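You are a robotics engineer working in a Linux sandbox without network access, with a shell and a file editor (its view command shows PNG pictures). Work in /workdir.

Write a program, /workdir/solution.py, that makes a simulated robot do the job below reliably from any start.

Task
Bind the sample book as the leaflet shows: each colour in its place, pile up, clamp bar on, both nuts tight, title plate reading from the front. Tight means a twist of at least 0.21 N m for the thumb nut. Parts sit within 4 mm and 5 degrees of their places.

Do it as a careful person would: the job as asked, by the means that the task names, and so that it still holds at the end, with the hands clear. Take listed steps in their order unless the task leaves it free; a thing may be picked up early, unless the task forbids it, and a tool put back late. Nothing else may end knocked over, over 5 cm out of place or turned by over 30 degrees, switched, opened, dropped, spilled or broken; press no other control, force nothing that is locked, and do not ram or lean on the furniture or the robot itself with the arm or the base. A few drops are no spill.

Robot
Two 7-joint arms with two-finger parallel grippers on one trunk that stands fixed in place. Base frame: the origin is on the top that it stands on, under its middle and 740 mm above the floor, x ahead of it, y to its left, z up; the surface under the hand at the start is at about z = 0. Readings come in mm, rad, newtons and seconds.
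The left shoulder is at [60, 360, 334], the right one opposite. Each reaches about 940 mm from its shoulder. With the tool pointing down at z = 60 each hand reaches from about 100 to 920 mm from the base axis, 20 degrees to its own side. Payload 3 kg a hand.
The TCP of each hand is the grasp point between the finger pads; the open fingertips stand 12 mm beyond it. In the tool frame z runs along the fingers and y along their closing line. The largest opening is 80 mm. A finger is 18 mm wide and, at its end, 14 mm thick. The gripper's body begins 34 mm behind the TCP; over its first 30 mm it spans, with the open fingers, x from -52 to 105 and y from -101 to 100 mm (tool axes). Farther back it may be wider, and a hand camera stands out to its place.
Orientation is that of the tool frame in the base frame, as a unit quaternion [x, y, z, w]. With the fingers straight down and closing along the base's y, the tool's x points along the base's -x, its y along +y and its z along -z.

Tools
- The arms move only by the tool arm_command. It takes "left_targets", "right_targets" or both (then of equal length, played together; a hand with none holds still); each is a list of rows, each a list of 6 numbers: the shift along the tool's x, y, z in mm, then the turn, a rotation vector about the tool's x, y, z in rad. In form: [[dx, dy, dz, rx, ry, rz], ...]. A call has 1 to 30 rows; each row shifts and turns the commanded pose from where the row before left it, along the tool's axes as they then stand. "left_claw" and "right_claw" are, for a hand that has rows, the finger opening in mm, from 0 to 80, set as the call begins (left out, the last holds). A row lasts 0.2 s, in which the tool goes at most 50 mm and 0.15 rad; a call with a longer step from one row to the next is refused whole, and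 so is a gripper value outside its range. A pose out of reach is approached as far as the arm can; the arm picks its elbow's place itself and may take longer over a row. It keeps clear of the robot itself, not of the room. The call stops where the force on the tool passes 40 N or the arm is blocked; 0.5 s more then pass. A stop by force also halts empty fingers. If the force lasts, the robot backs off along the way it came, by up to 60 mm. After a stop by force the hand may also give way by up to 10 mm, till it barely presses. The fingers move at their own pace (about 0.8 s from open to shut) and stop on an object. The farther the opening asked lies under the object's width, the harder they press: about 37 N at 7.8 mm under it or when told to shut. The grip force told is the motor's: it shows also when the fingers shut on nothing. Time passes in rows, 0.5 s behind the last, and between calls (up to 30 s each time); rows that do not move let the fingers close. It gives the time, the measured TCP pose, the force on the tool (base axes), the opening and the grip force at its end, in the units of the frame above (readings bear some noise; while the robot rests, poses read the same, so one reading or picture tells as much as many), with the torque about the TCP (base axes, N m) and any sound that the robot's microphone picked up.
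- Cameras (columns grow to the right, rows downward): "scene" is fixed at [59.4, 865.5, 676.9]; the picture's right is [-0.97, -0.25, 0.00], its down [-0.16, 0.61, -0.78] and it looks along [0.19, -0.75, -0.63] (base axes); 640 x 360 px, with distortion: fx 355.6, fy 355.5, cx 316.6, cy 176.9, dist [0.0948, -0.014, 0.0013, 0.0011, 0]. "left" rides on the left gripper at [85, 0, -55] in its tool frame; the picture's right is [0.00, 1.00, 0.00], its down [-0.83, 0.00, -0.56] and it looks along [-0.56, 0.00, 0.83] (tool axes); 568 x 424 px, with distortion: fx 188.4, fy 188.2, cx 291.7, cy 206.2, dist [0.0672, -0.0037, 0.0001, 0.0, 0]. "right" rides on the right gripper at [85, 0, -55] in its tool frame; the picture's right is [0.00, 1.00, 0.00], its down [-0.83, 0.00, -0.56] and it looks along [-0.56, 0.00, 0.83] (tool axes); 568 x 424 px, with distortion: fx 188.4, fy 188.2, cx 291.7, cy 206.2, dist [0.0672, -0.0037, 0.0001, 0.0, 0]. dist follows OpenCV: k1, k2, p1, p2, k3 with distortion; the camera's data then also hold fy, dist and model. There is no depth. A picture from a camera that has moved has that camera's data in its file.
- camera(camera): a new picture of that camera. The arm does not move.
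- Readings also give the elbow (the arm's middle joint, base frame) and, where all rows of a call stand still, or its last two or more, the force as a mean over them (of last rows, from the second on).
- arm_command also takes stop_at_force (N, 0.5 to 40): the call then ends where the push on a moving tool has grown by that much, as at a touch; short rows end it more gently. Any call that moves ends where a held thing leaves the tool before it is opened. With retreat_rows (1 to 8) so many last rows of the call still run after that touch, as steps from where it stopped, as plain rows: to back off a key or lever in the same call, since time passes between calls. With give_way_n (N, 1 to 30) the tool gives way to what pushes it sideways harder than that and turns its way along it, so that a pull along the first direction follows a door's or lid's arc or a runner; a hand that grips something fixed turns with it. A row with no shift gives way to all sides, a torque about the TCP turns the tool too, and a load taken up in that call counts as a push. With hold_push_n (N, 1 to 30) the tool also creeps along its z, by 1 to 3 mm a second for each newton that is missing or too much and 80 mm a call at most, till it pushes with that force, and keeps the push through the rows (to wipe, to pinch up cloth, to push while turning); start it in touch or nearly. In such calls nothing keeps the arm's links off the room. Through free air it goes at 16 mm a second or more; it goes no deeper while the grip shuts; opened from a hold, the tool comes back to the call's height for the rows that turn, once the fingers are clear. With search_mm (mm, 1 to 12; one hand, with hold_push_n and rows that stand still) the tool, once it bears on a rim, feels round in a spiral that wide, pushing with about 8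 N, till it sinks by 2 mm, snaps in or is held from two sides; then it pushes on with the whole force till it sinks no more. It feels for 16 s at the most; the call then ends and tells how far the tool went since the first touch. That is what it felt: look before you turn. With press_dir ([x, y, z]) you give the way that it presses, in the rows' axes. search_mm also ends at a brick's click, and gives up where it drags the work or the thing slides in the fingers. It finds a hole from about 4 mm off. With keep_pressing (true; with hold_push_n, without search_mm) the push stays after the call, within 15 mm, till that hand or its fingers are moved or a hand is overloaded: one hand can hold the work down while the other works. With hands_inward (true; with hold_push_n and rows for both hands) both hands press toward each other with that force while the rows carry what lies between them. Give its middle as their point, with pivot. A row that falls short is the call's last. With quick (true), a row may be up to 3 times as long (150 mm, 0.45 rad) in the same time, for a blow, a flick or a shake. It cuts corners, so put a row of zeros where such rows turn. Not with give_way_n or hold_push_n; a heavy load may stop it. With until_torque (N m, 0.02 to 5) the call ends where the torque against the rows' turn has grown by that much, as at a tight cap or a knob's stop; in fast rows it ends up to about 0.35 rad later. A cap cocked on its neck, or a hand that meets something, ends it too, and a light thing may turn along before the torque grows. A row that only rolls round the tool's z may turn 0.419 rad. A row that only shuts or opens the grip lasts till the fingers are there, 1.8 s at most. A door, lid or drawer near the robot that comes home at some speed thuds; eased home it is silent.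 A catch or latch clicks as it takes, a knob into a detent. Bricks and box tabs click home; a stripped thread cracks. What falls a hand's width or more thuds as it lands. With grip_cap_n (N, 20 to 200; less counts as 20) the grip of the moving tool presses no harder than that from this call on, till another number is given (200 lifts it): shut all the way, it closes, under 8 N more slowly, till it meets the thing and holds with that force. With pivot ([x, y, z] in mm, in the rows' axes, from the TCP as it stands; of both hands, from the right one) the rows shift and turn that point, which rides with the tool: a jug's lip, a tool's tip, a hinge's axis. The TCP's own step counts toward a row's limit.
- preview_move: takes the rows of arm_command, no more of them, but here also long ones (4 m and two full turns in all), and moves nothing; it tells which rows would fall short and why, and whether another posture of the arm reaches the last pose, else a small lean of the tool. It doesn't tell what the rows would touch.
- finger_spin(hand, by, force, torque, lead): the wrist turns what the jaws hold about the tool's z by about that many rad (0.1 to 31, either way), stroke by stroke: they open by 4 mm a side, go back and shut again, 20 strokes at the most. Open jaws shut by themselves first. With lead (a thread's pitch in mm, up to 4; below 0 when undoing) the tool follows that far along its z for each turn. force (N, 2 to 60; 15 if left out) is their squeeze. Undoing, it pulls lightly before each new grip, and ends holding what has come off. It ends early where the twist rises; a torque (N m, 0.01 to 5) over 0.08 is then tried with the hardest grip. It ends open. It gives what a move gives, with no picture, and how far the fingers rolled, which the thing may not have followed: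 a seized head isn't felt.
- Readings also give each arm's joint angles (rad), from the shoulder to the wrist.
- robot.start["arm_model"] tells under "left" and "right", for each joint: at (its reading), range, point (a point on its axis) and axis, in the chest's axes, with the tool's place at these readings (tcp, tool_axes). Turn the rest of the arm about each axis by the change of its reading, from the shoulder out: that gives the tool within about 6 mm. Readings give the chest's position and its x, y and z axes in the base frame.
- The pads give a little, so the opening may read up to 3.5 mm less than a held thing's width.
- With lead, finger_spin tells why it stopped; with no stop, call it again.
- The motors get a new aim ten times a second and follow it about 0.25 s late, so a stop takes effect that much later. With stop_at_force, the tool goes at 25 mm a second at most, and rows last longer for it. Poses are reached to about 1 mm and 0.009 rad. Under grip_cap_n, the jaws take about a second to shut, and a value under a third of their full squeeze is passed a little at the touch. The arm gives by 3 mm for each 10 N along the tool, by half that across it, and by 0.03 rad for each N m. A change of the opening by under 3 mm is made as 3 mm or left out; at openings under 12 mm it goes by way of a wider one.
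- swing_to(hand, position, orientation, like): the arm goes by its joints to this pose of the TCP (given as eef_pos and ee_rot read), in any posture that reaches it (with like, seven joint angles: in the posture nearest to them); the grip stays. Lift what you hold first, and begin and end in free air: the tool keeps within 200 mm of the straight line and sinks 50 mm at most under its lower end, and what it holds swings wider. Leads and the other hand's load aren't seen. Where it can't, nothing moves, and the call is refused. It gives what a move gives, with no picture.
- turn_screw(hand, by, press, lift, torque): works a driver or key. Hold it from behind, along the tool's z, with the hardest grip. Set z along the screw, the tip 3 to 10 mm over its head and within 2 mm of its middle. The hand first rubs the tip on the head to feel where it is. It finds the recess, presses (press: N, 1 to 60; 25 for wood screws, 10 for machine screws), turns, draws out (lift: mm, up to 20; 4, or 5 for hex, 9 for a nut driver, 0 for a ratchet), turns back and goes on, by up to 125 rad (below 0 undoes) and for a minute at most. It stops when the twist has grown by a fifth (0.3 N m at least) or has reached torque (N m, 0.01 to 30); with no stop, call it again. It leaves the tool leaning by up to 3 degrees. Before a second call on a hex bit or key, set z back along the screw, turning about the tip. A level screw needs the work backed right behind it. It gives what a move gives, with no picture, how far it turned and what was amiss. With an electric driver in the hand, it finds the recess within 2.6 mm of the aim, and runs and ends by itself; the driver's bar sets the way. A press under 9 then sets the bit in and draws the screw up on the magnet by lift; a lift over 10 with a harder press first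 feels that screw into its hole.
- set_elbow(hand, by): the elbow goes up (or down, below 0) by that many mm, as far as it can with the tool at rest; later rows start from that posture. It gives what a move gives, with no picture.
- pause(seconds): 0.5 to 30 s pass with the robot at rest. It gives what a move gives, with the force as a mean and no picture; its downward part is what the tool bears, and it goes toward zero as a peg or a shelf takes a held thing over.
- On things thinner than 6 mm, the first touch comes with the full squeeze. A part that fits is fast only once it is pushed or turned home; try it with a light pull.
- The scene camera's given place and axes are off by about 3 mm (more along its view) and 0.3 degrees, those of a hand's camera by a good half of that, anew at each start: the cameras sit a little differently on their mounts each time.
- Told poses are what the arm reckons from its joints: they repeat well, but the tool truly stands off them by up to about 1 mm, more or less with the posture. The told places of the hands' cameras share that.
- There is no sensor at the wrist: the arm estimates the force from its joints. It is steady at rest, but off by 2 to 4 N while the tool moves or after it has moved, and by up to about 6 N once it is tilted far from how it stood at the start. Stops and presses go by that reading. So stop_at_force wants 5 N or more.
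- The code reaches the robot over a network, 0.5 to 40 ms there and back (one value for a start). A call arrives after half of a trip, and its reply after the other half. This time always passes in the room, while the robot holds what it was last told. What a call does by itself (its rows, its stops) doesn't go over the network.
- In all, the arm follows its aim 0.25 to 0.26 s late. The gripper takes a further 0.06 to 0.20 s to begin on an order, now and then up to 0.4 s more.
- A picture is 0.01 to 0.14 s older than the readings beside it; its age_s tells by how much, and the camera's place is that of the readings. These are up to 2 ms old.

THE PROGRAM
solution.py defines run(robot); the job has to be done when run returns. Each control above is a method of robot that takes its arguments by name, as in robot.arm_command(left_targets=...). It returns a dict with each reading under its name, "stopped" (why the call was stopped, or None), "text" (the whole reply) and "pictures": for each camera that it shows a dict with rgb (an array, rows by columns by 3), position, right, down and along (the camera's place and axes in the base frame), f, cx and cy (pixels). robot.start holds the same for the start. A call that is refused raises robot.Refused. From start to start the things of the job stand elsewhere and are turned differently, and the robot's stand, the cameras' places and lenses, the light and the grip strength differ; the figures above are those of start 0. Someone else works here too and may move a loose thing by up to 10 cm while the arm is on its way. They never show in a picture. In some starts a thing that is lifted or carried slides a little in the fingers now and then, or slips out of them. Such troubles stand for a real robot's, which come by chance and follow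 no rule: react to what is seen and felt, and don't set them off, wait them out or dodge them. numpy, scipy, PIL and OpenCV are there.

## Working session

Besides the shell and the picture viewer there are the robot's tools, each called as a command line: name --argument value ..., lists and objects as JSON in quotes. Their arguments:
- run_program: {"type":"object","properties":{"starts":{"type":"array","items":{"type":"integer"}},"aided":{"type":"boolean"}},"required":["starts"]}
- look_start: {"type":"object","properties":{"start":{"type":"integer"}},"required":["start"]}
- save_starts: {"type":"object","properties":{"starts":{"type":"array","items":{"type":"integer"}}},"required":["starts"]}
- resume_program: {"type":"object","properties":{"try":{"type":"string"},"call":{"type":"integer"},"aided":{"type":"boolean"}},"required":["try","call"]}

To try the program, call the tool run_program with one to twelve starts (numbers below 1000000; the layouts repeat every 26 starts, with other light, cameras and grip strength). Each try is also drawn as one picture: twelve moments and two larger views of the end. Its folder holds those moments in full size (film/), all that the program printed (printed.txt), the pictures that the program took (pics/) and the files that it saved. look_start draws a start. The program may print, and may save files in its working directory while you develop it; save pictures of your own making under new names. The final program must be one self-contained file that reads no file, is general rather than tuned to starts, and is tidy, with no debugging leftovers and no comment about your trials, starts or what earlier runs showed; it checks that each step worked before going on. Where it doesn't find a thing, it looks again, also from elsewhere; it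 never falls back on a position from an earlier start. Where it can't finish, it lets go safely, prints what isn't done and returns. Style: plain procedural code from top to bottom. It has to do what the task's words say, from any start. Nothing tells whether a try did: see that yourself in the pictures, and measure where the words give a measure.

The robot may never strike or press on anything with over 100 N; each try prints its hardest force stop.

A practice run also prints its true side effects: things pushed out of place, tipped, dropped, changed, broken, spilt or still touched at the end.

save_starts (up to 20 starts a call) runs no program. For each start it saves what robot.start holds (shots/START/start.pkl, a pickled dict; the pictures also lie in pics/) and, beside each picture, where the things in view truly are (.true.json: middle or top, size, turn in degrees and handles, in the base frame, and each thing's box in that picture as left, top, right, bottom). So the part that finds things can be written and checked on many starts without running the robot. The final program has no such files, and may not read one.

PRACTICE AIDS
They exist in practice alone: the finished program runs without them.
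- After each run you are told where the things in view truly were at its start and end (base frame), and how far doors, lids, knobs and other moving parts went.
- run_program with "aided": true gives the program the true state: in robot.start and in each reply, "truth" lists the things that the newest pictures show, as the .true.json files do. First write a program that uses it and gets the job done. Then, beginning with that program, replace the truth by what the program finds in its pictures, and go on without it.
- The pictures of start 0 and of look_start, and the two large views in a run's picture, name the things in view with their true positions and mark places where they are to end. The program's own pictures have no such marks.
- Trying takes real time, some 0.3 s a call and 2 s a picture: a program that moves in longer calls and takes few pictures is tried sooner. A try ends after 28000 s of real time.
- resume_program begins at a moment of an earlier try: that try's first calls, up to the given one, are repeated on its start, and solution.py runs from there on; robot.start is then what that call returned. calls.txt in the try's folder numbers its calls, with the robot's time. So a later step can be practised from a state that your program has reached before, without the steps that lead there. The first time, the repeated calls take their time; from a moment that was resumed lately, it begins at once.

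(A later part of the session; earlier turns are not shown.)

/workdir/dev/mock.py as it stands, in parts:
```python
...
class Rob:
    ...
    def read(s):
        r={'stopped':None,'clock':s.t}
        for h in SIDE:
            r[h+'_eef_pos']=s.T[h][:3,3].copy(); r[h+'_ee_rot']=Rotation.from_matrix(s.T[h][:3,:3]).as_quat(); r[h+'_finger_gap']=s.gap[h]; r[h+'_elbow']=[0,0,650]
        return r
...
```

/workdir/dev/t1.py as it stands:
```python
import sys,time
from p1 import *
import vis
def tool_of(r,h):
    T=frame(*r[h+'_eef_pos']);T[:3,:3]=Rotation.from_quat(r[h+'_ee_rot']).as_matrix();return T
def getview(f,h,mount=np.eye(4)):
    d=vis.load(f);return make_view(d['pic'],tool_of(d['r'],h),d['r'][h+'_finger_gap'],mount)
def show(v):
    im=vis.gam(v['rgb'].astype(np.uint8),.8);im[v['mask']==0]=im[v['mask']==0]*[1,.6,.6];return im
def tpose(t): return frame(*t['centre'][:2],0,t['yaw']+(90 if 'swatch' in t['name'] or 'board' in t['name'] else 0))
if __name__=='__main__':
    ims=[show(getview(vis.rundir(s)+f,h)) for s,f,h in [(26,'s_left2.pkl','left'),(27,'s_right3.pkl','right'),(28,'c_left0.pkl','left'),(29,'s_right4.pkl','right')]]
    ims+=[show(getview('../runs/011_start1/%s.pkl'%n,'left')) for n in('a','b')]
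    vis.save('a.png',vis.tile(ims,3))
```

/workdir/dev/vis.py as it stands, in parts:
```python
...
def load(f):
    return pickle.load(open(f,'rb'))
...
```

```bash
cd /workdir; for s in 81 83 84 85 86 87 88 89 90 91 92; do echo "== $s"; python3 - <<E
import re
L=open('runs/030_start$s/log.txt').read().split('\n');cur=None
for l in L:
    t=l.strip()
    if t.startswith('>tighten'): cur=[];print('T',end=' ')
    elif t.startswith('>draw_tight'): print('|free',t.split()[2],end=': ')
    elif t.startswith('twist_now'): a,b=t.split()[-1].split('/'); print(int(round(float(a)*100)),end=' ')
    elif t.startswith('draw_tight'): print('=>',t.split()[-1],end=' ')
    elif t.startswith('tighten'): print(t.split()[-1])
E
done
```

```text
== 81
T 15 6 5 5 8 11 17 0 11 3 5 13 4 9 |free 0.07: 37 35 32 37 33 28 18 21 27 10 10 7 => False 2 |free 0.06: 53 55 49 => True True
T 10 -2 10 9 10 7 2 -2 8 -3 3 3 -2 4 0 |free 0.03: 25 32 30 30 29 40 47 => True True
== 83
T -12 -5 -25 -3 False
T -13 -18 1 -15 4 -8 -15 -13 |free -0.13: -7 -6 -12 -21 -15 -11 -5 => False -14 -14 |free -0.14: -1 -2 0 -2 -5 -7 -2 => False |free -0.14: 6 9 15 21 25 => True True
T -12 -2 -2 -13 -14 -5 -15 -11 -3 6 -17 -22 -5 -9 -13 9 |free -0.10: 13 6 25 22 25 => True True
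== 84
T 8 |free 0.08: 30 28 19 22 29 22 28 26 21 24 22 13 22 23 18 14 5 => False 15 |free 0.11: 28 23 22 13 11 14 15 => False 5 8 |free 0.08: 8 22 2 13 10 1 17 => False 16 9 15 17 0 |free 0.09: 18 8 19 23 10 21 16 => False 11 16 16 9 31 |free 0.13: 57 57 50 => True True
T 5 11 -3 12 2 -3 2 10 2 -5 5 0 -7 5 6 1 |free 0.02: 29 39 36 => True True
== 85
T 0 -4 -2 -8 1 -1 -11 -12 -1 3 0 1 -2 -3 -12 |free -0.02: 19 30 37 27 => True True
T -3 8 3 -4 -7 10 2 6 0 -12 -5 1 5 13 2 0 |free 0.01: 23 11 15 14 -1 20 29 19 14 27 40 32 42 => True True
== 86
T -23 1 1 -17 -13 3 |free -0.06: -6 -7 0 -5 1 -4 -11 => False |free -0.06: -3 11 -4 -1 -7 -2 -12 => False |free -0.06: -8 -10 -9 2 -2 -8 -14 => False -7 -6 |free -0.07: -7 2 -1 -16 -4 0 -10 => False 7 -11 -9 |free -0.07: -21 -10 -11 -1 7 7 -9 => False |free -0.07: -13 -22 -11 -15 -8 -10 -11 => False |free -0.07: -4 -8 -8 -13 -18 -23 -22 => False |free -0.07: 20 11 18 17 13 4 0 8 4 16 -8 -1 3 4 -13 -11 -11 7 23 24 37 => True True
T -26 |free -0.26: 3 6 4 -14 -14 -19 -25 => False -5 |free -0.15: 7 0 -10 -12 -8 -19 -4 => False -20 -1 -9 -9 |free -0.09: -5 0 -2 0 -13 -10 -15 => False |free -0.09: -3 -3 -11 -8 -9 -10 -7 => False -7 5 -19 |free -0.09: -6 -2 3 -11 -8 -5 -10 => False |free -0.09: -10 -17 -15 -14 -7 -10 -15 => False -25 -23 |free -0.09: -2 -20 -15 -3 -1 -8 0 => False -9 |free -0.09: -8 -8 9 31 18 25 => True True
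== 87
T -19 16 8 |free 0.08: -3 11 9 3 26 2 13 => False 5 |free 0.07: 6 5 -4 -10 4 -12 0 => False |free 0.07: -4 -7 -9 -17 -6 -13 -13 => False -5 |free 0.05: -2 7 0 5 2 -5 -7 => False 0 |free 0.03: -16 -12 -4 4 -14 -17 -21 => False -10 |free 0.00: -2 -7 5 -5 12 -10 12 => False -1 -10 1 -5 -18 |free -0.03: 20 8 18 39 23 33 => True True
T |free 0.05: 8 8 12 -5 7 26 9 => False -8 6 2 -9 |free -0.03: -13 19 9 -4 -8 -16 15 => False -1 |free -0.01: 5 0 -1 1 -4 -9 6 => False 10 -3 11 11 |free 0.02: -29 -10 -9 -1 4 10 1 => False -5 -1 -4 -9 |free -0.01: -8 -6 -3 11 27 14 15 2 12 19 7 -8 => False |free -0.01: 33 35 53 => True True
== 88
T -3 4 -6 9 5 -14 -16 1 12 4 -1 8 |free 0.03: 21 7 6 3 6 1 -5 => False -14 7 -5 |free 0.01: 10 10 -3 4 -3 4 21 25 19 34 27 28 33 47 => True True
T -13 -1 10 -2 -1 10 1 -2 4 3 -1 8 2 5 -2 10 |free 0.01: 41 46 42 => True True
== 89
T 1 5 -4 3 -4 1 -2 5 5 -3 7 -7 6 3 0 11 |free 0.02: 22 31 30 35 43 => True True
T 3 -2 0 4 -2 4 4 2 |free 0.03: 4 -3 7 3 5 2 4 => False -3 5 0 -5 2 -7 3 |free 0.02: 25 24 31 29 26 31 37 47 => True True
== 90
T -7 -6 -6 -6 -7 -2 2 -1 -4 -5 -1 -2 -12 -5 -1 |free -0.05: 21 23 19 25 18 30 34 => True True
T -4 -6 -9 -1 -9 -9 -12 -4 1 -9 -1 -3 -7 -4 -13 1 |free -0.05: 10 20 29 25 30 => True True
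== 91
T -15 -21 -18 -24 -15 -5 |free -0.16: -12 -13 -34 -10 -10 -14 -9 => False -24 -17 -16 -19 -21 -20 -14 -23 -29 |free -0.19: 22 30 30 => True True
T -5 -6 -1 -1 -8 -6 3 1 |free -0.03: -1 -3 -6 -4 -6 12 3 => False -12 5 -5 |free -0.05: -11 -15 -3 9 16 -1 2 -4 => False |free -0.05: -5 -3 -14 -10 -13 -2 -14 => False -19 -7 6 |free -0.05: 19 20 18 33 43 => True True
== 92
T 6 -2 -7 -17 -9 -11 -10 -8 1 -2 -12 -4 -4 -7 0 -5 |free -0.06: 18 23 36 27 => True True
T -4 -7 1 -7 -6 -13 -12 -15 -9 -6 -1 -3 -10 -9 -15 -3 |free -0.07: 17 16 27 29 37 => True True
```

```bash
cd /workdir; for s in 81 83 84 85 86 87 88 89 90 91 92; do echo "== $s $(grep -c 'sink' runs/030_start$s/log.txt) sinks"; grep "!!\|look_for\|False\|touch\|line_up.*None" runs/030_start$s/log.txt | grep -v "reach_for\|upside_down\|torque grew\|^ *look_for ->" | awk '!/title plate.*None/ || n++<1' | cut -c1-150 | head -24; done
```

```text
== 81 28 sinks
  board False [338.4 -15.5 0.0 y-0.3 t0.1] truth (339.00,-15.00,39.00) -90.00 0
  line_up right blue swatch [0.3 -0.8 14.6 y-179.5 t0.2] -> None
  board False [338.4 -16.0 -0.1 y-0.1 t0.1] truth (339.00,-15.00,39.00) -90.00 0
  line_up right beige swatch [46.5 -0.0 16.9 y0.1 t22.9] -> None
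  draw_tight -> False
== 83 34 sinks
 tighten -> False
  draw_tight -> False
  draw_tight -> False
  line_up left second nut [-0.1 0.1 15.7 y-135.0 t-8.1] -> None
== 84 92 sinks
  line_up right green swatch [36.0 -0.4 16.8 y-0.2 t40.0] -> None
  line_up left first nut [0.0 0.0 14.4 y15.1 t8.3] -> None
  draw_tight -> False
  draw_tight -> False
  draw_tight -> False
  draw_tight -> False
  set_in_pocket -> False
  set_in_pocket -> False
  set_in_pocket -> False
== 85 24 sinks
  touch (91.30,160.00,21.30)
  line_up right first nut [0.5 -0.6 16.3 y-15.1 t14.9] -> None
  line_up right title plate [0.2 -0.4 18.0 y-0.4 t-0.2] -> None
fit_part -> False
== 86 27 sinks
  draw_tight -> False
  draw_tight -> False
  draw_tight -> False
  draw_tight -> False
  draw_tight -> False
  draw_tight -> False
  draw_tight -> False
  draw_tight -> False
  draw_tight -> False
  draw_tight -> False
  draw_tight -> False
  draw_tight -> False
  draw_tight -> False
  draw_tight -> False
== 87 28 sinks
  touch (404.20,248.50,20.90)
  board False [339.4 85.8 0.0 y-0.2 t0.1] truth (340.00,85.00,39.00) -90.00 0
  line_up right grey swatch [17.1 0.1 14.9 y0.1 t-8.0] -> None
  board False [339.8 85.2 -0.4 y-0.1 t0.0] truth (340.00,85.00,39.00) -90.00 0
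  line_up right yellow swatch [-0.1 0.2 13.4 y180.0 t0.0] -> None
  draw_tight -> False
  draw_tight -> False
  draw_tight -> False
  draw_tight -> False
  draw_tight -> False
  draw_tight -> False
  draw_tight -> False
  draw_tight -> False
  draw_tight -> False
  draw_tight -> False
  draw_tight -> False
== 88 30 sinks
  board False [338.2 -13.2 -0.0 y0.0 t0.1] truth (340.00,-15.00,39.00) -90.00 0
  line_up left brown swatch [-17.2 -0.7 17.1 y179.7 t29.7] -> None
  thread_on -> False
  draw_tight -> False
  line_up left second nut [-0.0 -0.2 14.8 y-89.9 t-7.9] -> None
== 89 28 sinks
  board False [288.3 35.9 -0.3 y0.1 t0.0] truth (289.00,36.00,39.00) -90.00 0
  line_up right purple swatch [0.4 -0.5 13.6 y-179.8 t-0.3] -> None
  line_up left first nut [0.0 -1.1 16.0 y-0.1 t7.7] -> None
  draw_tight -> False
  line_up right title plate [-48.6 -0.0 20.5 y-179.9 t39.8] -> None
== 90 43 sinks
  line_up left brown swatch [-0.3 -0.0 14.8 y0.0 t0.0] -> None
  thread_on -> False
  thread_on -> False
  thread_on -> False
  board False [339.0 -65.4 0.1 y-0.9 t0.1] truth (338.00,-65.00,39.00) -91.00 0
  line_up right green swatch [-26.5 0.3 16.5 y-179.7 t40.3] -> None
  board False [339.0 -65.5 -0.1 y-0.8 t0.1] truth (338.00,-65.00,39.00) -91.00 0
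  line_up right yellow swatch [0.2 0.0 16.8 y-179.7 t23.0] -> None
== 91 35 sinks
  line_up right blue swatch [43.7 -0.0 14.3 y179.8 t-0.5] -> None
  !! #304 t485 (362.80,-440.70,91.90) row 9 (right hand): the held thing left the tool 
  line_up right yellow swatch [0.2 -0.5 15.8 y-179.8 t8.1] -> None
  >look_for yellow swatch #307
  line_up right first nut [-0.2 -0.3 15.9 y-15.3 t23.1] -> None
  draw_tight -> False
  draw_tight -> False
  draw_tight -> False
  draw_tight -> False
== 92 35 sinks
  thread_on -> False
  thread_on -> False
  line_up left brown swatch [-50.3 -0.2 12.9 y-1.1 t21.0] -> None
  line_up right second nut [0.6 -0.5 16.5 y-30.1 t40.1] -> None
  line_up right title plate [-0.5 -0.2 17.1 y-0.1 t0.3] -> None
fit_part -> False
```

```bash
cd /workdir; awk '/>fit_part first/{p=1} p' runs/030_start83/log.txt | head -42 | grep -v twist_now | cut -c1-200; echo; awk '/>fit_part title/{p=1} p' runs/030_start84/log.txt > /tmp/l/log.txt 2>/dev/null || (mkdir -p /tmp/l; awk '/>fit_part title/{p=1} p' runs/030_start84/log.txt > /tmp/l/log.txt); grep -v "sink" /tmp/l/log.txt | cut -c1-200; grep sink /tmp/l/log.txt | awk '{printf "%s ",$NF}'
```

```text
>fit_part first nut #388
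 >take first nut #388
  reach_for first nut False -> (right,[0.0 0.0 15.0 y60.0 t-0.0],47,None)
  pic 394 right [338.4 280.6 82.6 y59.9 t-0.1]
  see first nut True [338.3 281.0 0.0 y-0.0 t0.0] ((337.00,281.00,8.00),83.00,0) ((213.00,-283.00,8.00),-163.00,0)
  upside_down right [338.3 281.0 15.0 y60.0 t-0.0] 47 -> False
  pic 406 right [337.5 281.2 84.9 y60.3 t-0.1]
  see first nut True [365.0 349.4 0.0 y-0.0 t0.0] ((364.00,349.00,8.00),82.00,0) ((213.00,-283.00,8.00),-163.00,0)
  reach_for first nut False -> (left,[0.0 0.0 15.0 y-0.0 t-0.0],47,None)
  pic 412 left [366.5 350.5 84.3 y-0.0 t0.2]
  see first nut True [364.6 349.3 0.0 y-0.0 t0.0] ((364.00,349.00,8.00),82.00,0) ((213.00,-283.00,8.00),-163.00,0)
  upside_down left [364.6 349.3 15.0 y-0.0 t-0.0] 47 -> False
 take -> (left,[-0.1 -0.1 15.3 y-0.0 t0.1])
 >put_in left first nut [-0.1 -0.1 15.3 y-0.0 t0.1] #424
  pic 427 left [318.6 33.4 114.3 y-0.3 t0.0]
  fit first nut ([318.4 33.0 99.1 y-0.3 t0.3],0.83) off [-0.4 -0.4 0.1 y0.0 t0.4] ((318.00,34.00,107.00),81.00,0) ((213.00,-283.00,8.00),-163.00,0)
  board True [340.1 33.9 0.1 y-0.0 t0.0] truth (340.00,35.00,39.00) -90.00 0
  line_up left first nut [-0.1 -0.1 15.3 y-0.0 t0.1] -> ([0.2 0.4 15.2 y0.0 t0.0],[427.7 -23.2 65.6 y-0.0 t0.0])
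  >set_on_post left first nut [0.2 0.4 15.2 y0.0 t0.0] [427.7 -23.2 65.6 y-0.0 t0.0] #428
   sink left [427.9 -22.8 80.8 y-0.0 t0.0] 5.50 2 6 -> 6.80
  set_on_post -> True
 put_in -> [428.0 -22.9 72.4 y-0.2 t0.0]
 >tighten left first nut [428.0 -22.9 72.4 y-0.2 t0.0] #430
 tighten -> False
 pic 475 left [339.5 33.5 164.9 y0.3 t-0.1]
 board True [341.9 42.0 0.1 y2.8 t0.0] truth (342.00,43.00,39.00) -87.00 0
 fit first nut ([437.9 -11.9 66.4 y2.8 t0.2],1.00) off [5.6 -1.6 0.8 y-0.0 t0.2] ((432.00,-10.00,78.00),-116.00,0) ((213.00,-283.00,8.00),-163.00,0)
 sits left first nut -> True
 >come_round first nut #475
 come_round -> left
 >tighten left first nut [432.2 -10.6 65.7 y2.8 t0.0] #479

>fit_part title plate #724
 >take title plate #724
  reach_for title plate False -> (right,[12.2 0.0 17.0 y180.0 t-0.0],44,None)
  pic 727 right [352.8 -416.6 86.6 y101.3 t-0.2]
  see title plate True [351.3 -404.1 0.0 y-78.5 t0.0] truth (352.00,-404.00,7.00) -78.00 0
 take -> (right,[12.2 0.2 17.1 y179.7 t0.3])
 >put_in right title plate [12.2 0.2 17.1 y179.7 t0.3] #736
  pic 739 right [335.6 61.1 114.4 y89.4 t0.2]
  fit title plate ([334.9 74.2 97.3 y-90.9 t0.1],0.92) off [-0.9 -0.6 0.0 y-0.5 t0.1] truth (336.00,74.00,104.00) -91.00 0
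  board True [336.0 84.1 0.3 y-0.4 t0.1] truth (338.00,84.00,39.00) -90.00 0
  line_up right title plate [12.2 0.2 17.1 y179.7 t0.3] -> ([13.1 0.9 17.1 y-179.8 t0.4],[249.8 84.7 10.2 y-90.4 t0.1])
  >set_in_pocket right title plate [13.1 0.9 17.1 y-179.8 t0.4] [249.8 84.7 10.2 y-90.4 t0.1] #740
  set_in_pocket -> False
  pic 826 right [335.5 62.0 114.3 y89.9 t0.5]
  fit title plate ([334.5 74.9 97.0 y-90.1 t0.1],0.93) off [0.2 -0.1 -0.1 y0.2 t0.0] truth (336.00,75.00,104.00) -90.00 0
  board True [336.0 83.9 0.2 y-0.4 t0.1] truth (338.00,84.00,39.00) -90.00 0
  line_up right title plate [13.1 0.9 17.1 y-179.8 t0.4] -> ([12.9 1.0 17.2 y-180.0 t0.3],[249.8 84.4 10.1 y-90.4 t0.1])
  >set_in_pocket right title plate [12.9 1.0 17.2 y-180.0 t0.3] [249.8 84.4 10.1 y-90.4 t0.1] #827
  set_in_pocket -> False
  pic 923 right [336.0 61.5 114.5 y89.9 t0.4]
  fit title plate ([335.0 74.0 96.9 y-90.1 t0.1],0.92) off [0.4 0.1 -0.4 y-0.0 t0.0] truth (337.00,74.00,104.00) -90.00 0
  board True [336.2 83.8 -0.1 y-0.3 t0.1] truth (338.00,84.00,39.00) -90.00 0
  line_up right title plate [12.9 1.0 17.2 y-180.0 t0.3] -> ([12.5 1.0 17.6 y-179.9 t0.3],[250.0 84.4 9.9 y-90.3 t0.1])
  >set_in_pocket right title plate [12.5 1.0 17.6 y-179.9 t0.3] [250.0 84.4 9.9 y-90.3 t0.1] #924
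  set_in_pocket -> False
  >lay_down right title plate [12.5 1.0 17.6 y-179.9 t0.3] #1011
   pic 1019 right [164.8 14.9 86.9 y89.8 t0.2]
   see title plate True [164.2 26.7 0.0 y-90.2 t0.0] truth (166.00,27.00,7.00) -90.00 0
  lay_down -> None
  pic 1022 right [337.2 83.2 164.2 y-0.1 t0.3]
  board True [336.5 83.7 0.1 y-0.4 t0.0] truth (338.00,84.00,39.00) -90.00 0
 put_in -> None
 >take title plate #1022
  reach_for title plate False -> (right,[0.0 0.0 17.0 y180.0 t-0.0],44,None)
  pic 1025 right [163.9 27.5 87.3 y89.6 t-0.2]
  see title plate True [164.2 26.6 0.0 y-90.3 t0.0] truth (166.00,27.00,7.00) -90.00 0
 take -> (right,[0.4 0.1 17.2 y-179.8 t-0.1])
 >put_in right title plate [0.4 0.1 17.2 y-179.8 t-0.1] #1033
  pic 1036 right [337.0 60.2 115.9 y89.6 t-0.0]
  fit title plate ([336.0 60.6 98.5 y-90.4 t0.3],0.87) off [-0.1 -1.0 -0.2 y0.2 t0.0] truth (338.00,61.00,105.00) -90.00 0
  board True [336.1 84.0 0.2 y-0.4 t0.1] truth (338.00,84.00,39.00) -90.00 0
  line_up right title plate [0.4 0.1 17.2 y-179.8 t-0.1] -> ([0.4 1.1 17.4 y-180.0 t-0.1],[249.9 84.6 10.2 y-90.4 t0.1])
  >set_in_pocket right title plate [0.4 1.1 17.4 y-180.0 t-0.1] [249.9 84.6 10.2 y-90.4 t0.1] #1037
  set_in_pocket -> True
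 put_in -> [249.7 84.8 11.0 y-90.7 t0.3]
 pic 1054 right [336.8 83.8 164.0 y-0.0 t0.1]
 board True [336.5 83.4 0.0 y-0.4 t0.0] truth (338.00,84.00,39.00) -90.00 0
 fit title plate ([250.0 84.7 10.1 y-90.5 t0.1],0.99) off [-0.6 -0.3 -0.0 y-0.1 t0.1] truth (251.00,85.00,18.00) -91.00 0
 sits right title plate -> True
fit_part -> True
cpu 99.90
4.95 4.75 2.95 4.75 4.65 4.75 3.55 5.05 3.55 4.95 4.65 4.65 3.95 4.85 4.15 4.75 4.05 4.65 4.85 5.05 4.79 4.59 2.99 4.69 3.39 4.59 4.09 4.59 4.59 4.79 4.89 4.79 4.19 4.89 4.59 4.79 3.59 4.79 4.69 4.49 4.58 4.08 3.08 4.58 2.68 4.68 3.38 4.78 4.68 4.78 4.68 4.58 3.28 4.58 4.58 4.58 4.18 4.58 4.58 4.68 4.64 2.94 0.84 bash: /tmp/l/log.txt: No such file or directory
```

```bash
cd /workdir; for s in 90 92 88; do echo == $s; awk '/>fit_part brown/{p=1} />fit_part grey/{p=0} p' runs/030_start$s/log.txt | awk '/ sink /{printf "%s ",$NF;next}{print}' | cut -c1-220; done
```

```text
== 90
>fit_part brown swatch #63
 >take brown swatch #63
  reach_for brown swatch False -> (left,[0.0 0.0 14.0 y-0.0 t-0.0],75,None)
  pic 66 left [402.1 92.4 84.3 y-10.6 t-0.1]
  see brown swatch True [403.0 92.0 0.0 y-10.5 t0.0] truth (402.00,92.00,5.00) -100.00 0
 take -> (left,[-0.3 -0.0 14.8 y0.0 t0.0])
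 >put_in left brown swatch [-0.3 -0.0 14.8 y0.0 t0.0] #72
  pic 75 left [319.7 -65.4 112.7 y-0.1 t0.0]
  line_up left brown swatch [-0.3 -0.0 14.8 y0.0 t0.0] -> None
  >lay_down left brown swatch [-0.3 -0.0 14.8 y0.0 t0.0] #75
   pic 83 left [593.1 275.6 84.8 y-90.1 t-0.2]
   see brown swatch True [595.8 245.1 0.0 y-88.2 t0.0] truth (595.00,246.00,5.00) -178.00 0
  lay_down -> None
  pic 86 left [342.1 -66.8 163.1 y0.2 t-0.2]
  board True [340.8 -64.6 0.0 y-0.2 t0.0] truth (340.00,-65.00,39.00) -90.00 0
 put_in -> None
 >take brown swatch #86
  reach_for brown swatch False -> (left,[0.0 0.0 14.0 y-0.0 t-0.0],75,None)
  pic 89 left [596.2 245.5 82.3 y-88.2 t-0.2]
  see brown swatch True [595.8 246.7 0.0 y-88.2 t0.0] truth (595.00,246.00,5.00) -178.00 0
 take -> (left,[-0.4 0.2 14.2 y-0.4 t-0.1])
 >put_in left brown swatch [-0.4 0.2 14.2 y-0.4 t-0.1] #95
  pic 98 left [320.9 -66.6 113.2 y-0.6 t0.3]
  fit brown swatch ([322.3 -66.2 99.7 y-0.5 t0.5],0.96) off [1.1 0.6 0.7 y-0.3 t0.1] truth (322.00,-66.00,104.00) -90.00 0
  board True [340.9 -64.8 0.3 y-0.2 t0.0] truth (340.00,-65.00,39.00) -90.00 0
  line_up left brown swatch [-0.4 0.2 14.2 y-0.4 t-0.1] -> ([-1.5 -0.3 13.5 y-0.1 t-0.1],[360.3 -107.9 10.3 y-0.2 t0.0])
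  >thread_on left brown swatch [-1.5 -0.3 13.5 y-0.1 t-0.1] [360.3 -107.9 10.3 y-0.2 t0.0] #99
49.07 1.27   thread_on -> True
 put_in -> [360.4 -107.9 11.6 y-0.2 t0.1]
 pic 109 left [340.5 -65.1 165.2 y-0.1 t0.1]
 board True [340.8 -64.7 -0.2 y-0.2 t0.1] truth (340.00,-65.00,39.00) -90.00 0
 fit brown swatch ([361.6 -108.8 8.7 y-0.4 t1.3],0.92) off [1.3 -1.0 -1.1 y-0.2 t1.4] truth (360.00,-108.00,16.00) -90.00 0
 sits left brown swatch -> True
fit_part -> True
== 92
>fit_part brown swatch #65
 >take brown swatch #65
  reach_for brown swatch False -> (left,[-51.8 0.0 14.0 y-0.0 t-0.0],67,None)
  pic 68 left [376.6 33.2 82.9 y0.8 t0.1]
  see brown swatch True [429.0 34.2 0.0 y0.9 t0.0] truth (429.00,35.00,5.00) -89.00 0
 take -> (left,[-51.4 -0.0 13.0 y-0.2 t0.1])
 >put_in left brown swatch [-51.4 -0.0 13.0 y-0.2 t0.1] #75
  pic 78 left [320.4 -115.9 110.1 y-0.0 t0.1]
  fit brown swatch ([372.6 -116.2 97.8 y0.3 t0.1],0.69) off [0.7 -0.5 0.7 y0.1 t0.1] truth (372.00,-116.00,102.00) -90.00 0
  fit brown swatch ([372.6 -116.2 97.7 y0.3 t0.1],0.69) off [0.8 -0.5 4.6 y0.1 t0.1] truth (372.00,-116.00,102.00) -90.00 0
  fit brown swatch ([372.7 -116.2 97.8 y0.3 t0.2],0.69) off [-0.7 -0.5 -4.7 y0.1 t5.8] truth (372.00,-116.00,102.00) -90.00 0
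  fit brown swatch ([372.6 -116.2 97.7 y0.2 t0.1],0.69) off [1.8 -0.6 6.1 y0.0 t6.0] truth (372.00,-116.00,102.00) -90.00 0
  fit brown swatch ([372.7 -116.2 97.8 y0.3 t0.2],0.69) off [-3.2 -0.5 0.7 y0.1 t0.2] truth (372.00,-116.00,102.00) -90.00 0
  fit brown swatch ([372.7 -116.2 97.8 y0.3 t0.2],0.69) off [-0.3 -0.5 -0.7 y0.1 t5.9] truth (372.00,-116.00,102.00) -90.00 0
  fit brown swatch ([372.7 -116.2 97.7 y0.3 t0.2],0.69) off [-3.1 -0.5 4.7 y0.1 t0.2] truth (372.00,-116.00,102.00) -90.00 0
  fit brown swatch ([372.6 -116.2 97.7 y0.3 t0.1],0.69) off [-2.2 -0.5 5.7 y0.1 t6.0] truth (372.00,-116.00,102.00) -90.00 0
  fit brown swatch ([372.9 -116.2 97.8 y0.4 t0.3],0.76) off [-4.5 -0.5 -4.3 y0.1 t5.7] truth (372.00,-116.00,102.00) -90.00 0
  fit brown swatch ([372.5 -116.2 97.6 y0.3 t0.1],0.69) off [5.7 -0.6 6.5 y0.0 t5.9] truth (372.00,-116.00,102.00) -90.00 0
  fit brown swatch ([372.7 -116.2 97.7 y0.3 t0.1],0.69) off [-3.2 -0.5 8.6 y0.0 t0.1] truth (372.00,-116.00,102.00) -90.00 0
  fit brown swatch ([373.1 -116.2 97.7 y0.6 t0.5],0.56) off [0.5 -0.5 3.2 y0.4 t5.5] truth (372.00,-116.00,102.00) -90.00 0
  fit brown swatch ([372.7 -116.2 97.8 y0.3 t0.2],0.69) off [-4.3 -0.5 -0.3 y0.1 t5.9] truth (372.00,-116.00,102.00) -90.00 0
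  fit brown swatch ([372.9 -116.2 97.7 y0.3 t0.2],0.76) off [-3.7 -0.5 3.6 y0.1 t5.8] truth (372.00,-116.00,102.00) -90.00 0
  board True [339.1 -115.2 0.2 y0.0 t0.0] truth (340.00,-115.00,39.00) -90.00 0
  line_up left brown swatch [-51.4 -0.0 13.0 y-0.2 t0.1] -> ([-52.4 0.6 12.6 y-0.3 t0.4],[358.7 -158.2 10.2 y0.0 t0.0])
  >thread_on left brown swatch [-52.4 0.6 12.6 y-0.3 t0.4] [358.7 -158.2 10.2 y0.0 t0.0] #79
50.10 12.70 12.70 12.50   thread_on -> False
  pic 88 left [320.3 -114.8 109.8 y-0.7 t0.2]
  fit brown swatch ([373.9 -114.1 105.5 y0.7 t12.2],0.56) off [0.4 1.7 2.6 y1.1 t6.1] truth (367.00,-115.00,124.00) -91.00 25
  fit brown swatch ([372.0 -114.1 114.6 y0.5 t19.6],0.56) off [-1.0 1.7 5.5 y1.0 t6.5] truth (367.00,-115.00,124.00) -91.00 25
  fit brown swatch ([373.8 -114.6 108.4 y0.1 t14.9],0.53) off [0.3 1.2 3.0 y0.5 t1.8] truth (367.00,-115.00,124.00) -91.00 25
  fit brown swatch ([369.1 -115.0 116.9 y0.9 t18.5],0.57) off [0.7 0.7 7.5 y1.4 t5.4] truth (367.00,-115.00,124.00) -91.00 25
  fit brown swatch ([374.1 -113.9 105.8 y0.7 t13.0],0.56) off [0.9 1.9 4.3 y1.1 t0.2] truth (367.00,-115.00,124.00) -91.00 25
  fit brown swatch ([374.1 -114.5 107.4 y0.1 t14.2],0.56) off [-3.6 1.2 2.9 y0.6 t1.0] truth (367.00,-115.00,124.00) -91.00 25
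  fit brown swatch ([373.8 -114.3 107.7 y0.3 t14.5],0.56) off [4.0 1.4 1.4 y0.7 t1.4] truth (367.00,-115.00,124.00) -91.00 25
  fit brown swatch ([374.1 -113.9 105.9 y0.6 t13.1],0.56) off [-3.0 1.9 5.4 y1.1 t0.1] truth (367.00,-115.00,124.00) -91.00 25
  fit brown swatch ([371.9 -114.3 115.6 y0.3 t20.7],0.56) off [0.6 1.5 5.9 y0.8 t1.4] truth (367.00,-115.00,124.00) -91.00 25
  fit brown swatch ([372.0 -114.1 114.9 y0.4 t20.2],0.56) off [-3.3 1.7 6.8 y0.9 t1.9] truth (367.00,-115.00,124.00) -91.00 25
  board True [339.0 -115.0 -0.1 y-0.0 t0.0] truth (340.00,-115.00,39.00) -90.00 0
  line_up left brown swatch [-52.4 0.6 12.6 y-0.3 t0.4] -> ([-50.3 -0.2 12.9 y-1.1 t21.0],[358.6 -158.0 9.9 y-0.0 t0.0])
  >thread_on left brown swatch [-50.3 -0.2 12.9 y-1.1 t21.0] [358.6 -158.0 9.9 y-0.0 t0.0] #89
48.54 17.34 13.94 14.04   thread_on -> False
  pic 98 left [356.8 -114.3 110.5 y-0.8 t21.5]
  fit brown swatch ([404.8 -115.5 117.0 y-0.9 t21.4],0.53) off [-3.3 -1.6 1.3 y-1.1 t0.1] truth (404.00,-115.00,121.00) -91.00 22
  fit brown swatch ([404.9 -115.5 116.5 y-0.8 t20.6],0.53) off [-1.9 -1.6 4.5 y-1.0 t0.9] truth (404.00,-115.00,121.00) -91.00 22
  fit brown swatch ([409.3 -111.9 102.2 y-0.7 t19.1],0.61) off [-2.4 2.1 3.5 y-0.9 t6.6] truth (404.00,-115.00,121.00) -91.00 22
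  fit brown swatch ([404.8 -115.5 117.0 y-0.8 t21.1],0.53) off [-0.4 -1.6 -1.4 y-1.0 t0.4] truth (404.00,-115.00,121.00) -91.00 22
  fit brown swatch ([404.8 -115.5 116.7 y-0.8 t20.8],0.53) off [1.0 -1.7 2.0 y-1.0 t0.7] truth (404.00,-115.00,121.00) -91.00 22
  line_up left brown swatch [-50.3 -0.2 12.9 y-1.1 t21.0] -> None
  >lay_down left brown swatch [-50.3 -0.2 12.9 y-1.1 t21.0] #98
   pic 122 left [404.2 33.2 89.3 y-0.3 t21.2]
   see brown swatch True [431.8 33.3 0.0 y-0.3 t0.0] truth (433.00,34.00,5.00) -90.00 0
  lay_down -> None
  pic 125 left [338.8 -115.1 164.4 y0.5 t-0.1]
  board True [339.4 -115.4 0.1 y0.1 t0.0] truth (340.00,-115.00,39.00) -90.00 0
 put_in -> None
 >take brown swatch #125
  reach_for brown swatch False -> (left,[-51.8 0.0 14.0 y-0.0 t-0.0],67,None)
  pic 128 left [380.8 33.4 84.1 y-0.3 t0.2]
  see brown swatch True [432.3 33.2 0.0 y-0.2 t0.0] truth (433.00,34.00,5.00) -90.00 0
 take -> (left,[-51.9 -0.0 14.2 y-0.1 t-0.2])
 >put_in left brown swatch [-51.9 -0.0 14.2 y-0.1 t-0.2] #137
  pic 140 left [318.7 -115.8 112.1 y0.2 t-0.2]
  fit brown swatch ([371.6 -115.8 98.3 y0.5 t0.2],0.63) off [1.0 -0.4 0.4 y0.1 t0.2] truth (371.00,-115.00,102.00) -89.00 0
  fit brown swatch ([371.5 -115.8 98.3 y0.5 t0.3],0.63) off [0.9 -0.4 4.4 y0.1 t0.2] truth (371.00,-115.00,102.00) -89.00 0
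  fit brown swatch ([371.8 -115.9 98.3 y0.4 t0.2],0.63) off [-0.6 -0.4 -5.1 y0.1 t6.0] truth (371.00,-115.00,102.00) -89.00 0
  fit brown swatch ([371.4 -115.8 98.3 y0.5 t0.3],0.63) off [2.0 -0.4 5.9 y0.1 t5.7] truth (371.00,-115.00,102.00) -89.00 0
  fit brown swatch ([371.7 -115.8 98.3 y0.4 t0.2],0.63) off [-2.8 -0.4 0.4 y0.1 t0.1] truth (371.00,-115.00,102.00) -89.00 0
  fit brown swatch ([371.7 -115.9 98.3 y0.4 t0.2],0.63) off [-0.2 -0.4 -1.1 y0.1 t6.0] truth (371.00,-115.00,102.00) -89.00 0
  fit brown swatch ([371.8 -115.8 98.2 y0.4 t0.2],0.63) off [-2.8 -0.4 4.3 y0.1 t0.1] truth (371.00,-115.00,102.00) -89.00 0
  fit brown swatch ([371.6 -115.8 98.2 y0.5 t0.2],0.63) off [-1.8 -0.4 5.5 y0.1 t5.8] truth (371.00,-115.00,102.00) -89.00 0
  fit brown swatch ([371.8 -115.8 98.3 y0.5 t0.2],0.63) off [-4.4 -0.4 -4.7 y0.1 t5.9] truth (371.00,-115.00,102.00) -89.00 0
  fit brown swatch ([371.8 -115.8 98.2 y0.5 t0.1],0.63) off [-2.8 -0.4 8.3 y0.1 t0.1] truth (371.00,-115.00,102.00) -89.00 0
  fit brown swatch ([371.9 -115.8 98.2 y0.5 t0.2],0.63) off [0.4 -0.4 2.8 y0.1 t5.9] truth (371.00,-115.00,102.00) -89.00 0
  fit brown swatch ([371.8 -115.8 98.3 y0.5 t0.2],0.63) off [-4.0 -0.4 -0.7 y0.1 t5.9] truth (371.00,-115.00,102.00) -89.00 0
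  fit brown swatch ([372.1 -115.8 98.2 y0.3 t0.3],0.63) off [-3.3 -0.4 3.2 y-0.0 t5.7] truth (371.00,-115.00,102.00) -89.00 0
  board True [339.4 -115.5 0.1 y0.1 t0.0] truth (340.00,-115.00,39.00) -90.00 0
  line_up left brown swatch [-51.9 -0.0 14.2 y-0.1 t-0.2] -> ([-52.8 0.4 13.6 y-0.2 t-0.5],[359.1 -158.4 10.1 y0.1 t0.0])
  >thread_on left brown swatch [-52.8 0.4 13.6 y-0.2 t-0.5] [359.1 -158.4 10.1 y0.1 t0.0] #141
48.27 1.47   thread_on -> True
 put_in -> [359.4 -158.1 11.5 y0.3 t0.3]
 pic 153 left [339.6 -115.7 165.3 y-0.0 t-0.1]
 board True [338.6 -115.3 -0.3 y-0.0 t0.1] truth (339.00,-115.00,39.00) -90.00 0
 fit brown swatch ([358.6 -158.6 8.6 y1.0 t1.6],0.77) off [0.3 -0.3 -1.1 y1.0 t1.7] truth (359.00,-158.00,16.00) -90.00 0
 sits left brown swatch -> True
fit_part -> True
== 88
>fit_part brown swatch #63
 >take brown swatch #63
  reach_for brown swatch False -> (left,[-17.2 0.0 16.9 y180.0 t30.0],62,None)
  pic 66 left [370.0 127.6 77.5 y-175.7 t30.1]
  see brown swatch True [424.5 131.6 0.0 y4.0 t0.0] truth (426.00,131.00,5.00) -86.00 0
 take -> (left,[-17.2 -0.7 17.1 y179.7 t29.7])
 >put_in left brown swatch [-17.2 -0.7 17.1 y179.7 t29.7] #74
  pic 77 left [307.2 -13.6 114.5 y-179.9 t29.5]
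  fit brown swatch ([324.3 -13.0 99.0 y0.2 t0.5],0.83) off [-0.1 -0.3 1.6 y-0.2 t0.2] truth (326.00,-14.00,102.00) -90.00 0
  board False [338.2 -13.2 -0.0 y0.0 t0.1] truth (340.00,-15.00,39.00) -90.00 0
  line_up left brown swatch [-17.2 -0.7 17.1 y179.7 t29.7] -> None
  >lay_down left brown swatch [-17.2 -0.7 17.1 y179.7 t29.7] #77
   pic 85 left [378.8 392.7 78.0 y-89.9 t29.4]
   see brown swatch True [378.8 445.7 0.0 y90.2 t0.0] truth (380.00,446.00,5.00) 0.00 0
  lay_down -> None
  pic 88 left [338.9 -12.9 165.2 y0.1 t-0.0]
  board True [338.1 -13.2 -0.4 y-0.0 t0.1] truth (340.00,-15.00,39.00) -90.00 0
 put_in -> None
 >take brown swatch #88
  reach_for brown swatch False -> (left,[0.0 0.0 14.0 y-0.0 t-0.0],75,None)
  pic 91 left [378.6 445.5 82.2 y90.2 t0.4]
  see brown swatch True [378.1 445.2 0.0 y90.2 t0.0] truth (380.00,446.00,5.00) 0.00 0
 take -> (left,[0.3 0.5 14.0 y-0.2 t-0.1])
 >put_in left brown swatch [0.3 0.5 14.0 y-0.2 t-0.1] #100
  pic 103 left [316.5 -13.3 111.4 y-0.0 t-0.1]
  fit brown swatch ([314.8 -12.6 97.9 y0.2 t0.4],0.92) off [-1.4 1.3 0.5 y-0.0 t0.4] truth (317.00,-14.00,102.00) -90.00 0
  board True [338.3 -13.0 -0.0 y-0.1 t0.1] truth (340.00,-15.00,39.00) -90.00 0
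  line_up left brown swatch [0.3 0.5 14.0 y-0.2 t-0.1] -> ([1.7 -0.7 13.5 y-0.2 t-0.4],[357.9 -56.0 9.9 y-0.1 t0.1])
  >thread_on left brown swatch [1.7 -0.7 13.5 y-0.2 t-0.4] [357.9 -56.0 9.9 y-0.1 t0.1] #104
47.64 5.04 5.04 4.84   thread_on -> False
  pic 113 left [317.8 -12.1 111.3 y-0.5 t-0.1]
  fit brown swatch ([315.5 -11.4 94.8 y-0.4 t0.3],0.96) off [-0.5 -0.0 -3.0 y-0.1 t0.1] truth (318.00,-13.00,99.00) -90.00 0
  board True [338.2 -12.9 0.0 y-0.1 t0.1] truth (340.00,-15.00,39.00) -90.00 0
  line_up left brown swatch [1.7 -0.7 13.5 y-0.2 t-0.4] -> ([2.2 -0.7 16.5 y-0.1 t-0.4],[357.7 -56.0 10.0 y-0.1 t0.1])
  >thread_on left brown swatch [2.2 -0.7 16.5 y-0.1 t-0.4] [357.7 -56.0 10.0 y-0.1 t0.1] #114
47.77 1.77   thread_on -> True
 put_in -> [357.7 -55.9 11.8 y-0.2 t0.2]
 pic 123 left [337.7 -13.2 165.2 y0.1 t-0.1]
 board True [337.8 -13.2 -0.2 y-0.1 t0.1] truth (340.00,-15.00,39.00) -90.00 0
 fit brown swatch ([359.4 -56.2 8.4 y0.1 t1.1],0.96) off [2.0 -0.0 -1.3 y0.2 t1.1] truth (361.00,-57.00,16.00) -90.00 0
 sits left brown swatch -> True
fit_part -> True
```

```bash
cd /workdir; grep -n -B12 -A3 "thread_on -> False" runs/030_start90/log.txt | awk '/ sink /{printf "%s ",$NF;next} /fit /{if(n++>0)next} !/fit /{n=0} {print}' | cut -c1-200 | head -50; sed -n 428,476p runs/030_start83/calls.txt | awk '{printf "%s:%s ",$1,$2}'; python3 - <<'E'
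import pickle
for n in (427,475):
    r=pickle.load(open('/workdir/runs/030_start83/v%04d.pkl'%n,'rb'))['r']; print(); print({k:r[k] for k in r if 'left' in k})
E
for r in runs/02[67]_* runs/030_*; do awk '/>set_in_pocket/{p=1;printf "%s: ",FILENAME} p&&/sink/{printf "%s ",$NF} /set_in_pocket ->/{p=0;print $NF}' $r/log.txt; done | cut -c6-200 | sed 's/.log.txt//'
```

```text
89-  fit blue swatch ([322.3 -63.7 97.6 y-0.3 t1.3],0.56) off [-1.3 0.0 0.1 y-0.4 t1.1] truth (319.00,-64.00,102.00) -90.00 0
94-  board True [340.3 -64.1 0.1 y0.1 t0.0] truth (340.00,-65.00,39.00) -90.00 0
95-  line_up right blue swatch [15.3 0.2 14.5 y0.3 t7.9] -> ([16.0 0.4 15.3 y-0.3 t9.2],[371.0 -107.1 19.0 y0.1 t0.0])
96-  >thread_on right blue swatch [16.0 0.4 15.3 y-0.3 t9.2] [371.0 -107.1 19.0 y0.1 t0.0] #150
39.49 5.29 5.29 4.99 101:  thread_on -> False
102-  pic 162 right [336.1 -63.5 113.9 y-0.2 t9.3]
103-  fit blue swatch ([320.4 -62.9 100.0 y-0.5 t1.6],0.83) off [0.4 0.9 1.3 y-0.5 t1.5] truth (320.00,-64.00,104.00) -90.00 1
104-  board True [339.5 -64.2 0.1 y-0.2 t0.0] truth (339.00,-65.00,39.00) -90.00 0
105-  line_up right blue swatch [16.0 0.4 15.3 y-0.3 t9.2] -> ([15.3 -0.4 14.3 y0.3 t7.7],[369.9 -107.3 19.1 y-0.2 t0.0])
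106-  >thread_on right blue swatch [15.3 -0.4 14.3 y0.3 t7.7] [369.9 -107.3 19.1 y-0.2 t0.0] #163
38.88 5.68 5.18 4.98 111:  thread_on -> False
112-  pic 172 right [333.9 -63.1 112.6 y-0.1 t7.7]
113-  fit blue swatch ([318.4 -62.5 98.1 y-0.2 t0.1],0.79) off [-0.2 0.1 -0.2 y0.2 t0.1] truth (318.00,-63.00,102.00) -90.00 0
--
116-  fit blue swatch ([318.0 -61.2 94.9 y0.3 t1.4],0.52) off [-0.6 1.4 4.6 y0.7 t1.4] truth (318.00,-63.00,102.00) -90.00 0
121-  board True [339.2 -63.8 0.1 y-0.2 t0.0] truth (339.00,-65.00,39.00) -90.00 0
122-  line_up right blue swatch [15.3 -0.4 14.3 y0.3 t7.7] -> ([15.5 -0.5 14.5 y0.1 t7.6],[369.6 -107.0 19.1 y-0.2 t0.0])
123-  >thread_on right blue swatch [15.5 -0.5 14.5 y0.1 t7.6] [369.6 -107.0 19.1 y-0.2 t0.0] #173
38.83 5.13 4.63 4.73 128:  thread_on -> False
129-  >lay_down right blue swatch [15.5 -0.5 14.5 y0.1 t7.6] #179
130-   pic 187 right [392.6 -241.4 84.3 y-0.2 t7.8]
131-   see blue swatch True [368.6 -241.5 0.0 y-0.4 t0.0] truth (368.00,-242.00,5.00) -90.00 0
428:681.2 429:682.0 430:684.1 431:685.0 432:687.5 433:688.2 434:689.0 435:689.7 436:690.4 437:691.3 438:696.0 439:697.1 440:700.0 441:700.7 442:701.4 443:702.2 444:702.9 445:704.0 446:708.3 447:709.2 448:712.1 449:712.8 450:713.5 451:714.3 452:715.0 453:716.1 454:719.6 455:720.5 456:723.4 457:724.1 458:724.9 459:725.6 460:726.3 461:727.4 462:732.0 463:733.7 464:736.6 465:737.4 466:738.1 467:738.8 468:739.5 469:740.6 470:741.7 471:743.2 472:744.3 473:744.4 474:746.3 475:746.3 476:746.5 
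{'left_eef_pos': [318.6, 33.4, 114.3], 'left_ee_rot': [0.003, 1.0, 0.0, 0.0], 'left_wrist_force': [1.9, -0.5, -1.6], 'left_ft_torque': [0.17, 0.25, -0.03], 'left_finger_gap': 26.9, 'left_grip_force': 41.7, 'left_joint angles': [2.658, -0.316, -1.873, 2.637, -0.661, 0.501, 1.367], 'left_elbow': [204.2, 347.0, 627.0], "left joints allow a turn about the tool's z of": [5.411, -0.873]}

{'left_eef_pos': [339.5, 33.5, 164.9], 'left_ee_rot': [-0.003, 1.0, -0.001, 0.001], 'left_wrist_force': [0.3, -0.9, -2.1], 'left_ft_torque': [0.2, 0.14, -0.05], 'left_finger_gap': 80.1, 'left_grip_force': 0.1, 'left_joint angles': [2.325, -0.545, -1.539, 2.569, -0.831, 0.778, 1.459], 'left_elbow': [230.9, 421.0, 606.1], "left joints allow a turn about the tool's z of": [5.411, -1.047]}
026_start52: 4.40 2.40 3.00 2.60 3.10 0.40 True
026_start53: 4.82 0.82 True
027_start57: 5.25 1.35 True
027_start58: 4.95 0.45 True
027_start67: 4.35 0.55 True
027_start68: 5.41 1.31 True
027_start73: 4.86 0.86 True
030_start81: 4.33 0.33 True
030_start83: 4.35 1.15 True
030_start84: 4.95 4.75 2.95 4.75 4.65 4.75 3.55 5.05 3.55 4.95 4.65 4.65 3.95 4.85 4.15 4.75 4.05 4.65 4.85 5.05 False
030_start84: 4.79 4.59 2.99 4.69 3.39 4.59 4.09 4.59 4.59 4.79 4.89 4.79 4.19 4.89 4.59 4.79 3.59 4.79 4.69 4.49 False
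030_start84: 4.58 4.08 3.08 4.58 2.68 4.68 3.38 4.78 4.68 4.78 4.68 4.58 3.28 4.58 4.58 4.58 4.18 4.58 4.58 4.68 False
030_start84: 4.64 2.94 0.84 True
030_start86: 4.96 0.96 True
030_start87: 4.74 0.44 True
030_start88: 4.74 0.64 True
030_start89: 5.36 2.26 True
030_start90: 4.49 1.19 True
030_start91: 5.31 1.11 True
```

```bash
cd /workdir/dev; cat t4.py; cat t25.py | head -40; cd ..; grep -B8 "board False" runs/030_*/log.txt | grep "pic " | cut -c1-100
```

```text
import sys,pickle
from p1 import *
import vis
from t1 import show,tool_of
def lv(run,n):
    d=pickle.load(open('../runs/%s/v%04d.pkl'%(run,n),'rb'));h=d['hand']
    return make_view(d['pic'],tool_of(d['r'],h),d['r'][h+'_finger_gap'],d['job']['mount'][h]),d
def draw(im,v,pts,col=(0,255,0),k=1):
    for u in project(v,pts): cv2.circle(im,(int(round((u[0]+.5)*k-.5)),int(round((u[1]+.5)*k-.5))),1,col,-1)
if __name__=='__main__':
    run=sys.argv[1];ims=[]
    for n in sys.argv[2:]:
        v,d=lv(run,int(n));ims.append(show(v))
    vis.save('a.png',vis.tile(ims,2))
from held import *
from t1 import getview,tpose
import multiprocessing as mp
def one(a):
    run,n=a; v,d=lv(run,n); t=truth_of(d,'sample board'); rng=np.random.default_rng(n)
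    if t is None: return
    T=frame(*t['centre'][:2],0,t['yaw']+90)
    def err(j): e=inverse(T)@j['board']; return round(float(max(np.linalg.norm(e[:2,3]),abs(yaw_of(e)))),1)
    job=dict(d['job']); f=find_board(job,d['hand'],v)[1]; ok=any(fit_board(job,v,f@frame(x),.7) for x in (0,-8,8)); r=err(job) if ok else None; fp=[]
    for k in range(3):
        job=dict(d['job']); g=T@frame(*rng.normal(size=2)*(6,12,25)[k],0,rng.normal()*4)
        if fit_board(job,v,g,.7) and err(job)>2.5: fp.append(err(job))
    return run[-2:],n,len(d['job']['placed']),r,fp
def lay(s):
    D=vis.rundir(s);T=vis.truth(s);M,tint,B,F=pickle.load(open(f'cache/{s}.pkl','rb'))
    R=[find_board(dict(tint=tint),h,getview(D+f's_{h}{i}.pkl',h,np.eye(4))) for i in range(5) for h in SIDE]
    E=[np.linalg.norm(p[:2,3]-T['sample board']['centre'][:2]) for _,p in R]; i=np.argmax([r[0] for r in R])
    return round(R[i][0],2),round(E[i]),round(max([r[0] for r,e in zip(R,E) if e>15],default=0),2)
A=[]
for run in sorted(glob.glob('../runs/027_*')):
    L=[int(m.group(1)) for m in re.finditer(r'pic (\d+) \w+ \[\S+ \S+ 16[45]\.\d',open(run+'/log.txt').read())]
    A+=[(run.split('/')[-1],n) for n in (L if run[-2:] in('75',) else L[::3])]
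with mp.Pool(2) as P:
    R=[r for r in P.map(one,A) if r]; print(len(R),[r for r in R if r[3] is None or r[3]>2.5 or r[4]])
    print([tuple(map(float,x)) for x in P.map(lay,range(26,52))])
runs/030_start81/log.txt-  pic 118 right [426.8 -357.4 85.3 y-86.0 t0.0]
runs/030_start81/log.txt-  pic 130 right [360.7 -15.5 110.1 y-180.0 t0.1]
runs/030_start87/log.txt-  pic 110 right [436.6 -86.3 84.2 y2.9 t-8.0]
runs/030_start87/log.txt-  pic 121 right [300.0 85.6 113.5 y0.2 t-7.8]
runs/030_start87/log.txt-  pic 325 right [288.3 -125.2 82.2 y93.0 t-0.4]
runs/030_start87/log.txt-  pic 334 right [360.4 85.0 111.4 y179.8 t-0.1]
runs/030_start88/log.txt-  pic 66 left [370.0 127.6 77.5 y-175.7 t30.1]
runs/030_start88/log.txt-  pic 77 left [307.2 -13.6 114.5 y-179.9 t29.5]
runs/030_start89/log.txt-  pic 231 right [109.3 175.3 84.0 y132.1 t0.0]
runs/030_start89/log.txt-  pic 243 right [308.9 35.8 111.9 y-179.8 t-0.7]
runs/030_start90/log.txt-  pic 340 right [262.8 -349.9 70.3 y-41.0 t40.0]
runs/030_start90/log.txt-  pic 350 right [288.3 -64.0 114.4 y179.3 t40.5]
runs/030_start90/log.txt-  pic 407 right [243.9 -512.1 81.5 y-46.4 t22.9]
runs/030_start90/log.txt-  pic 417 right [321.0 -65.6 113.9 y178.9 t22.8]
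```

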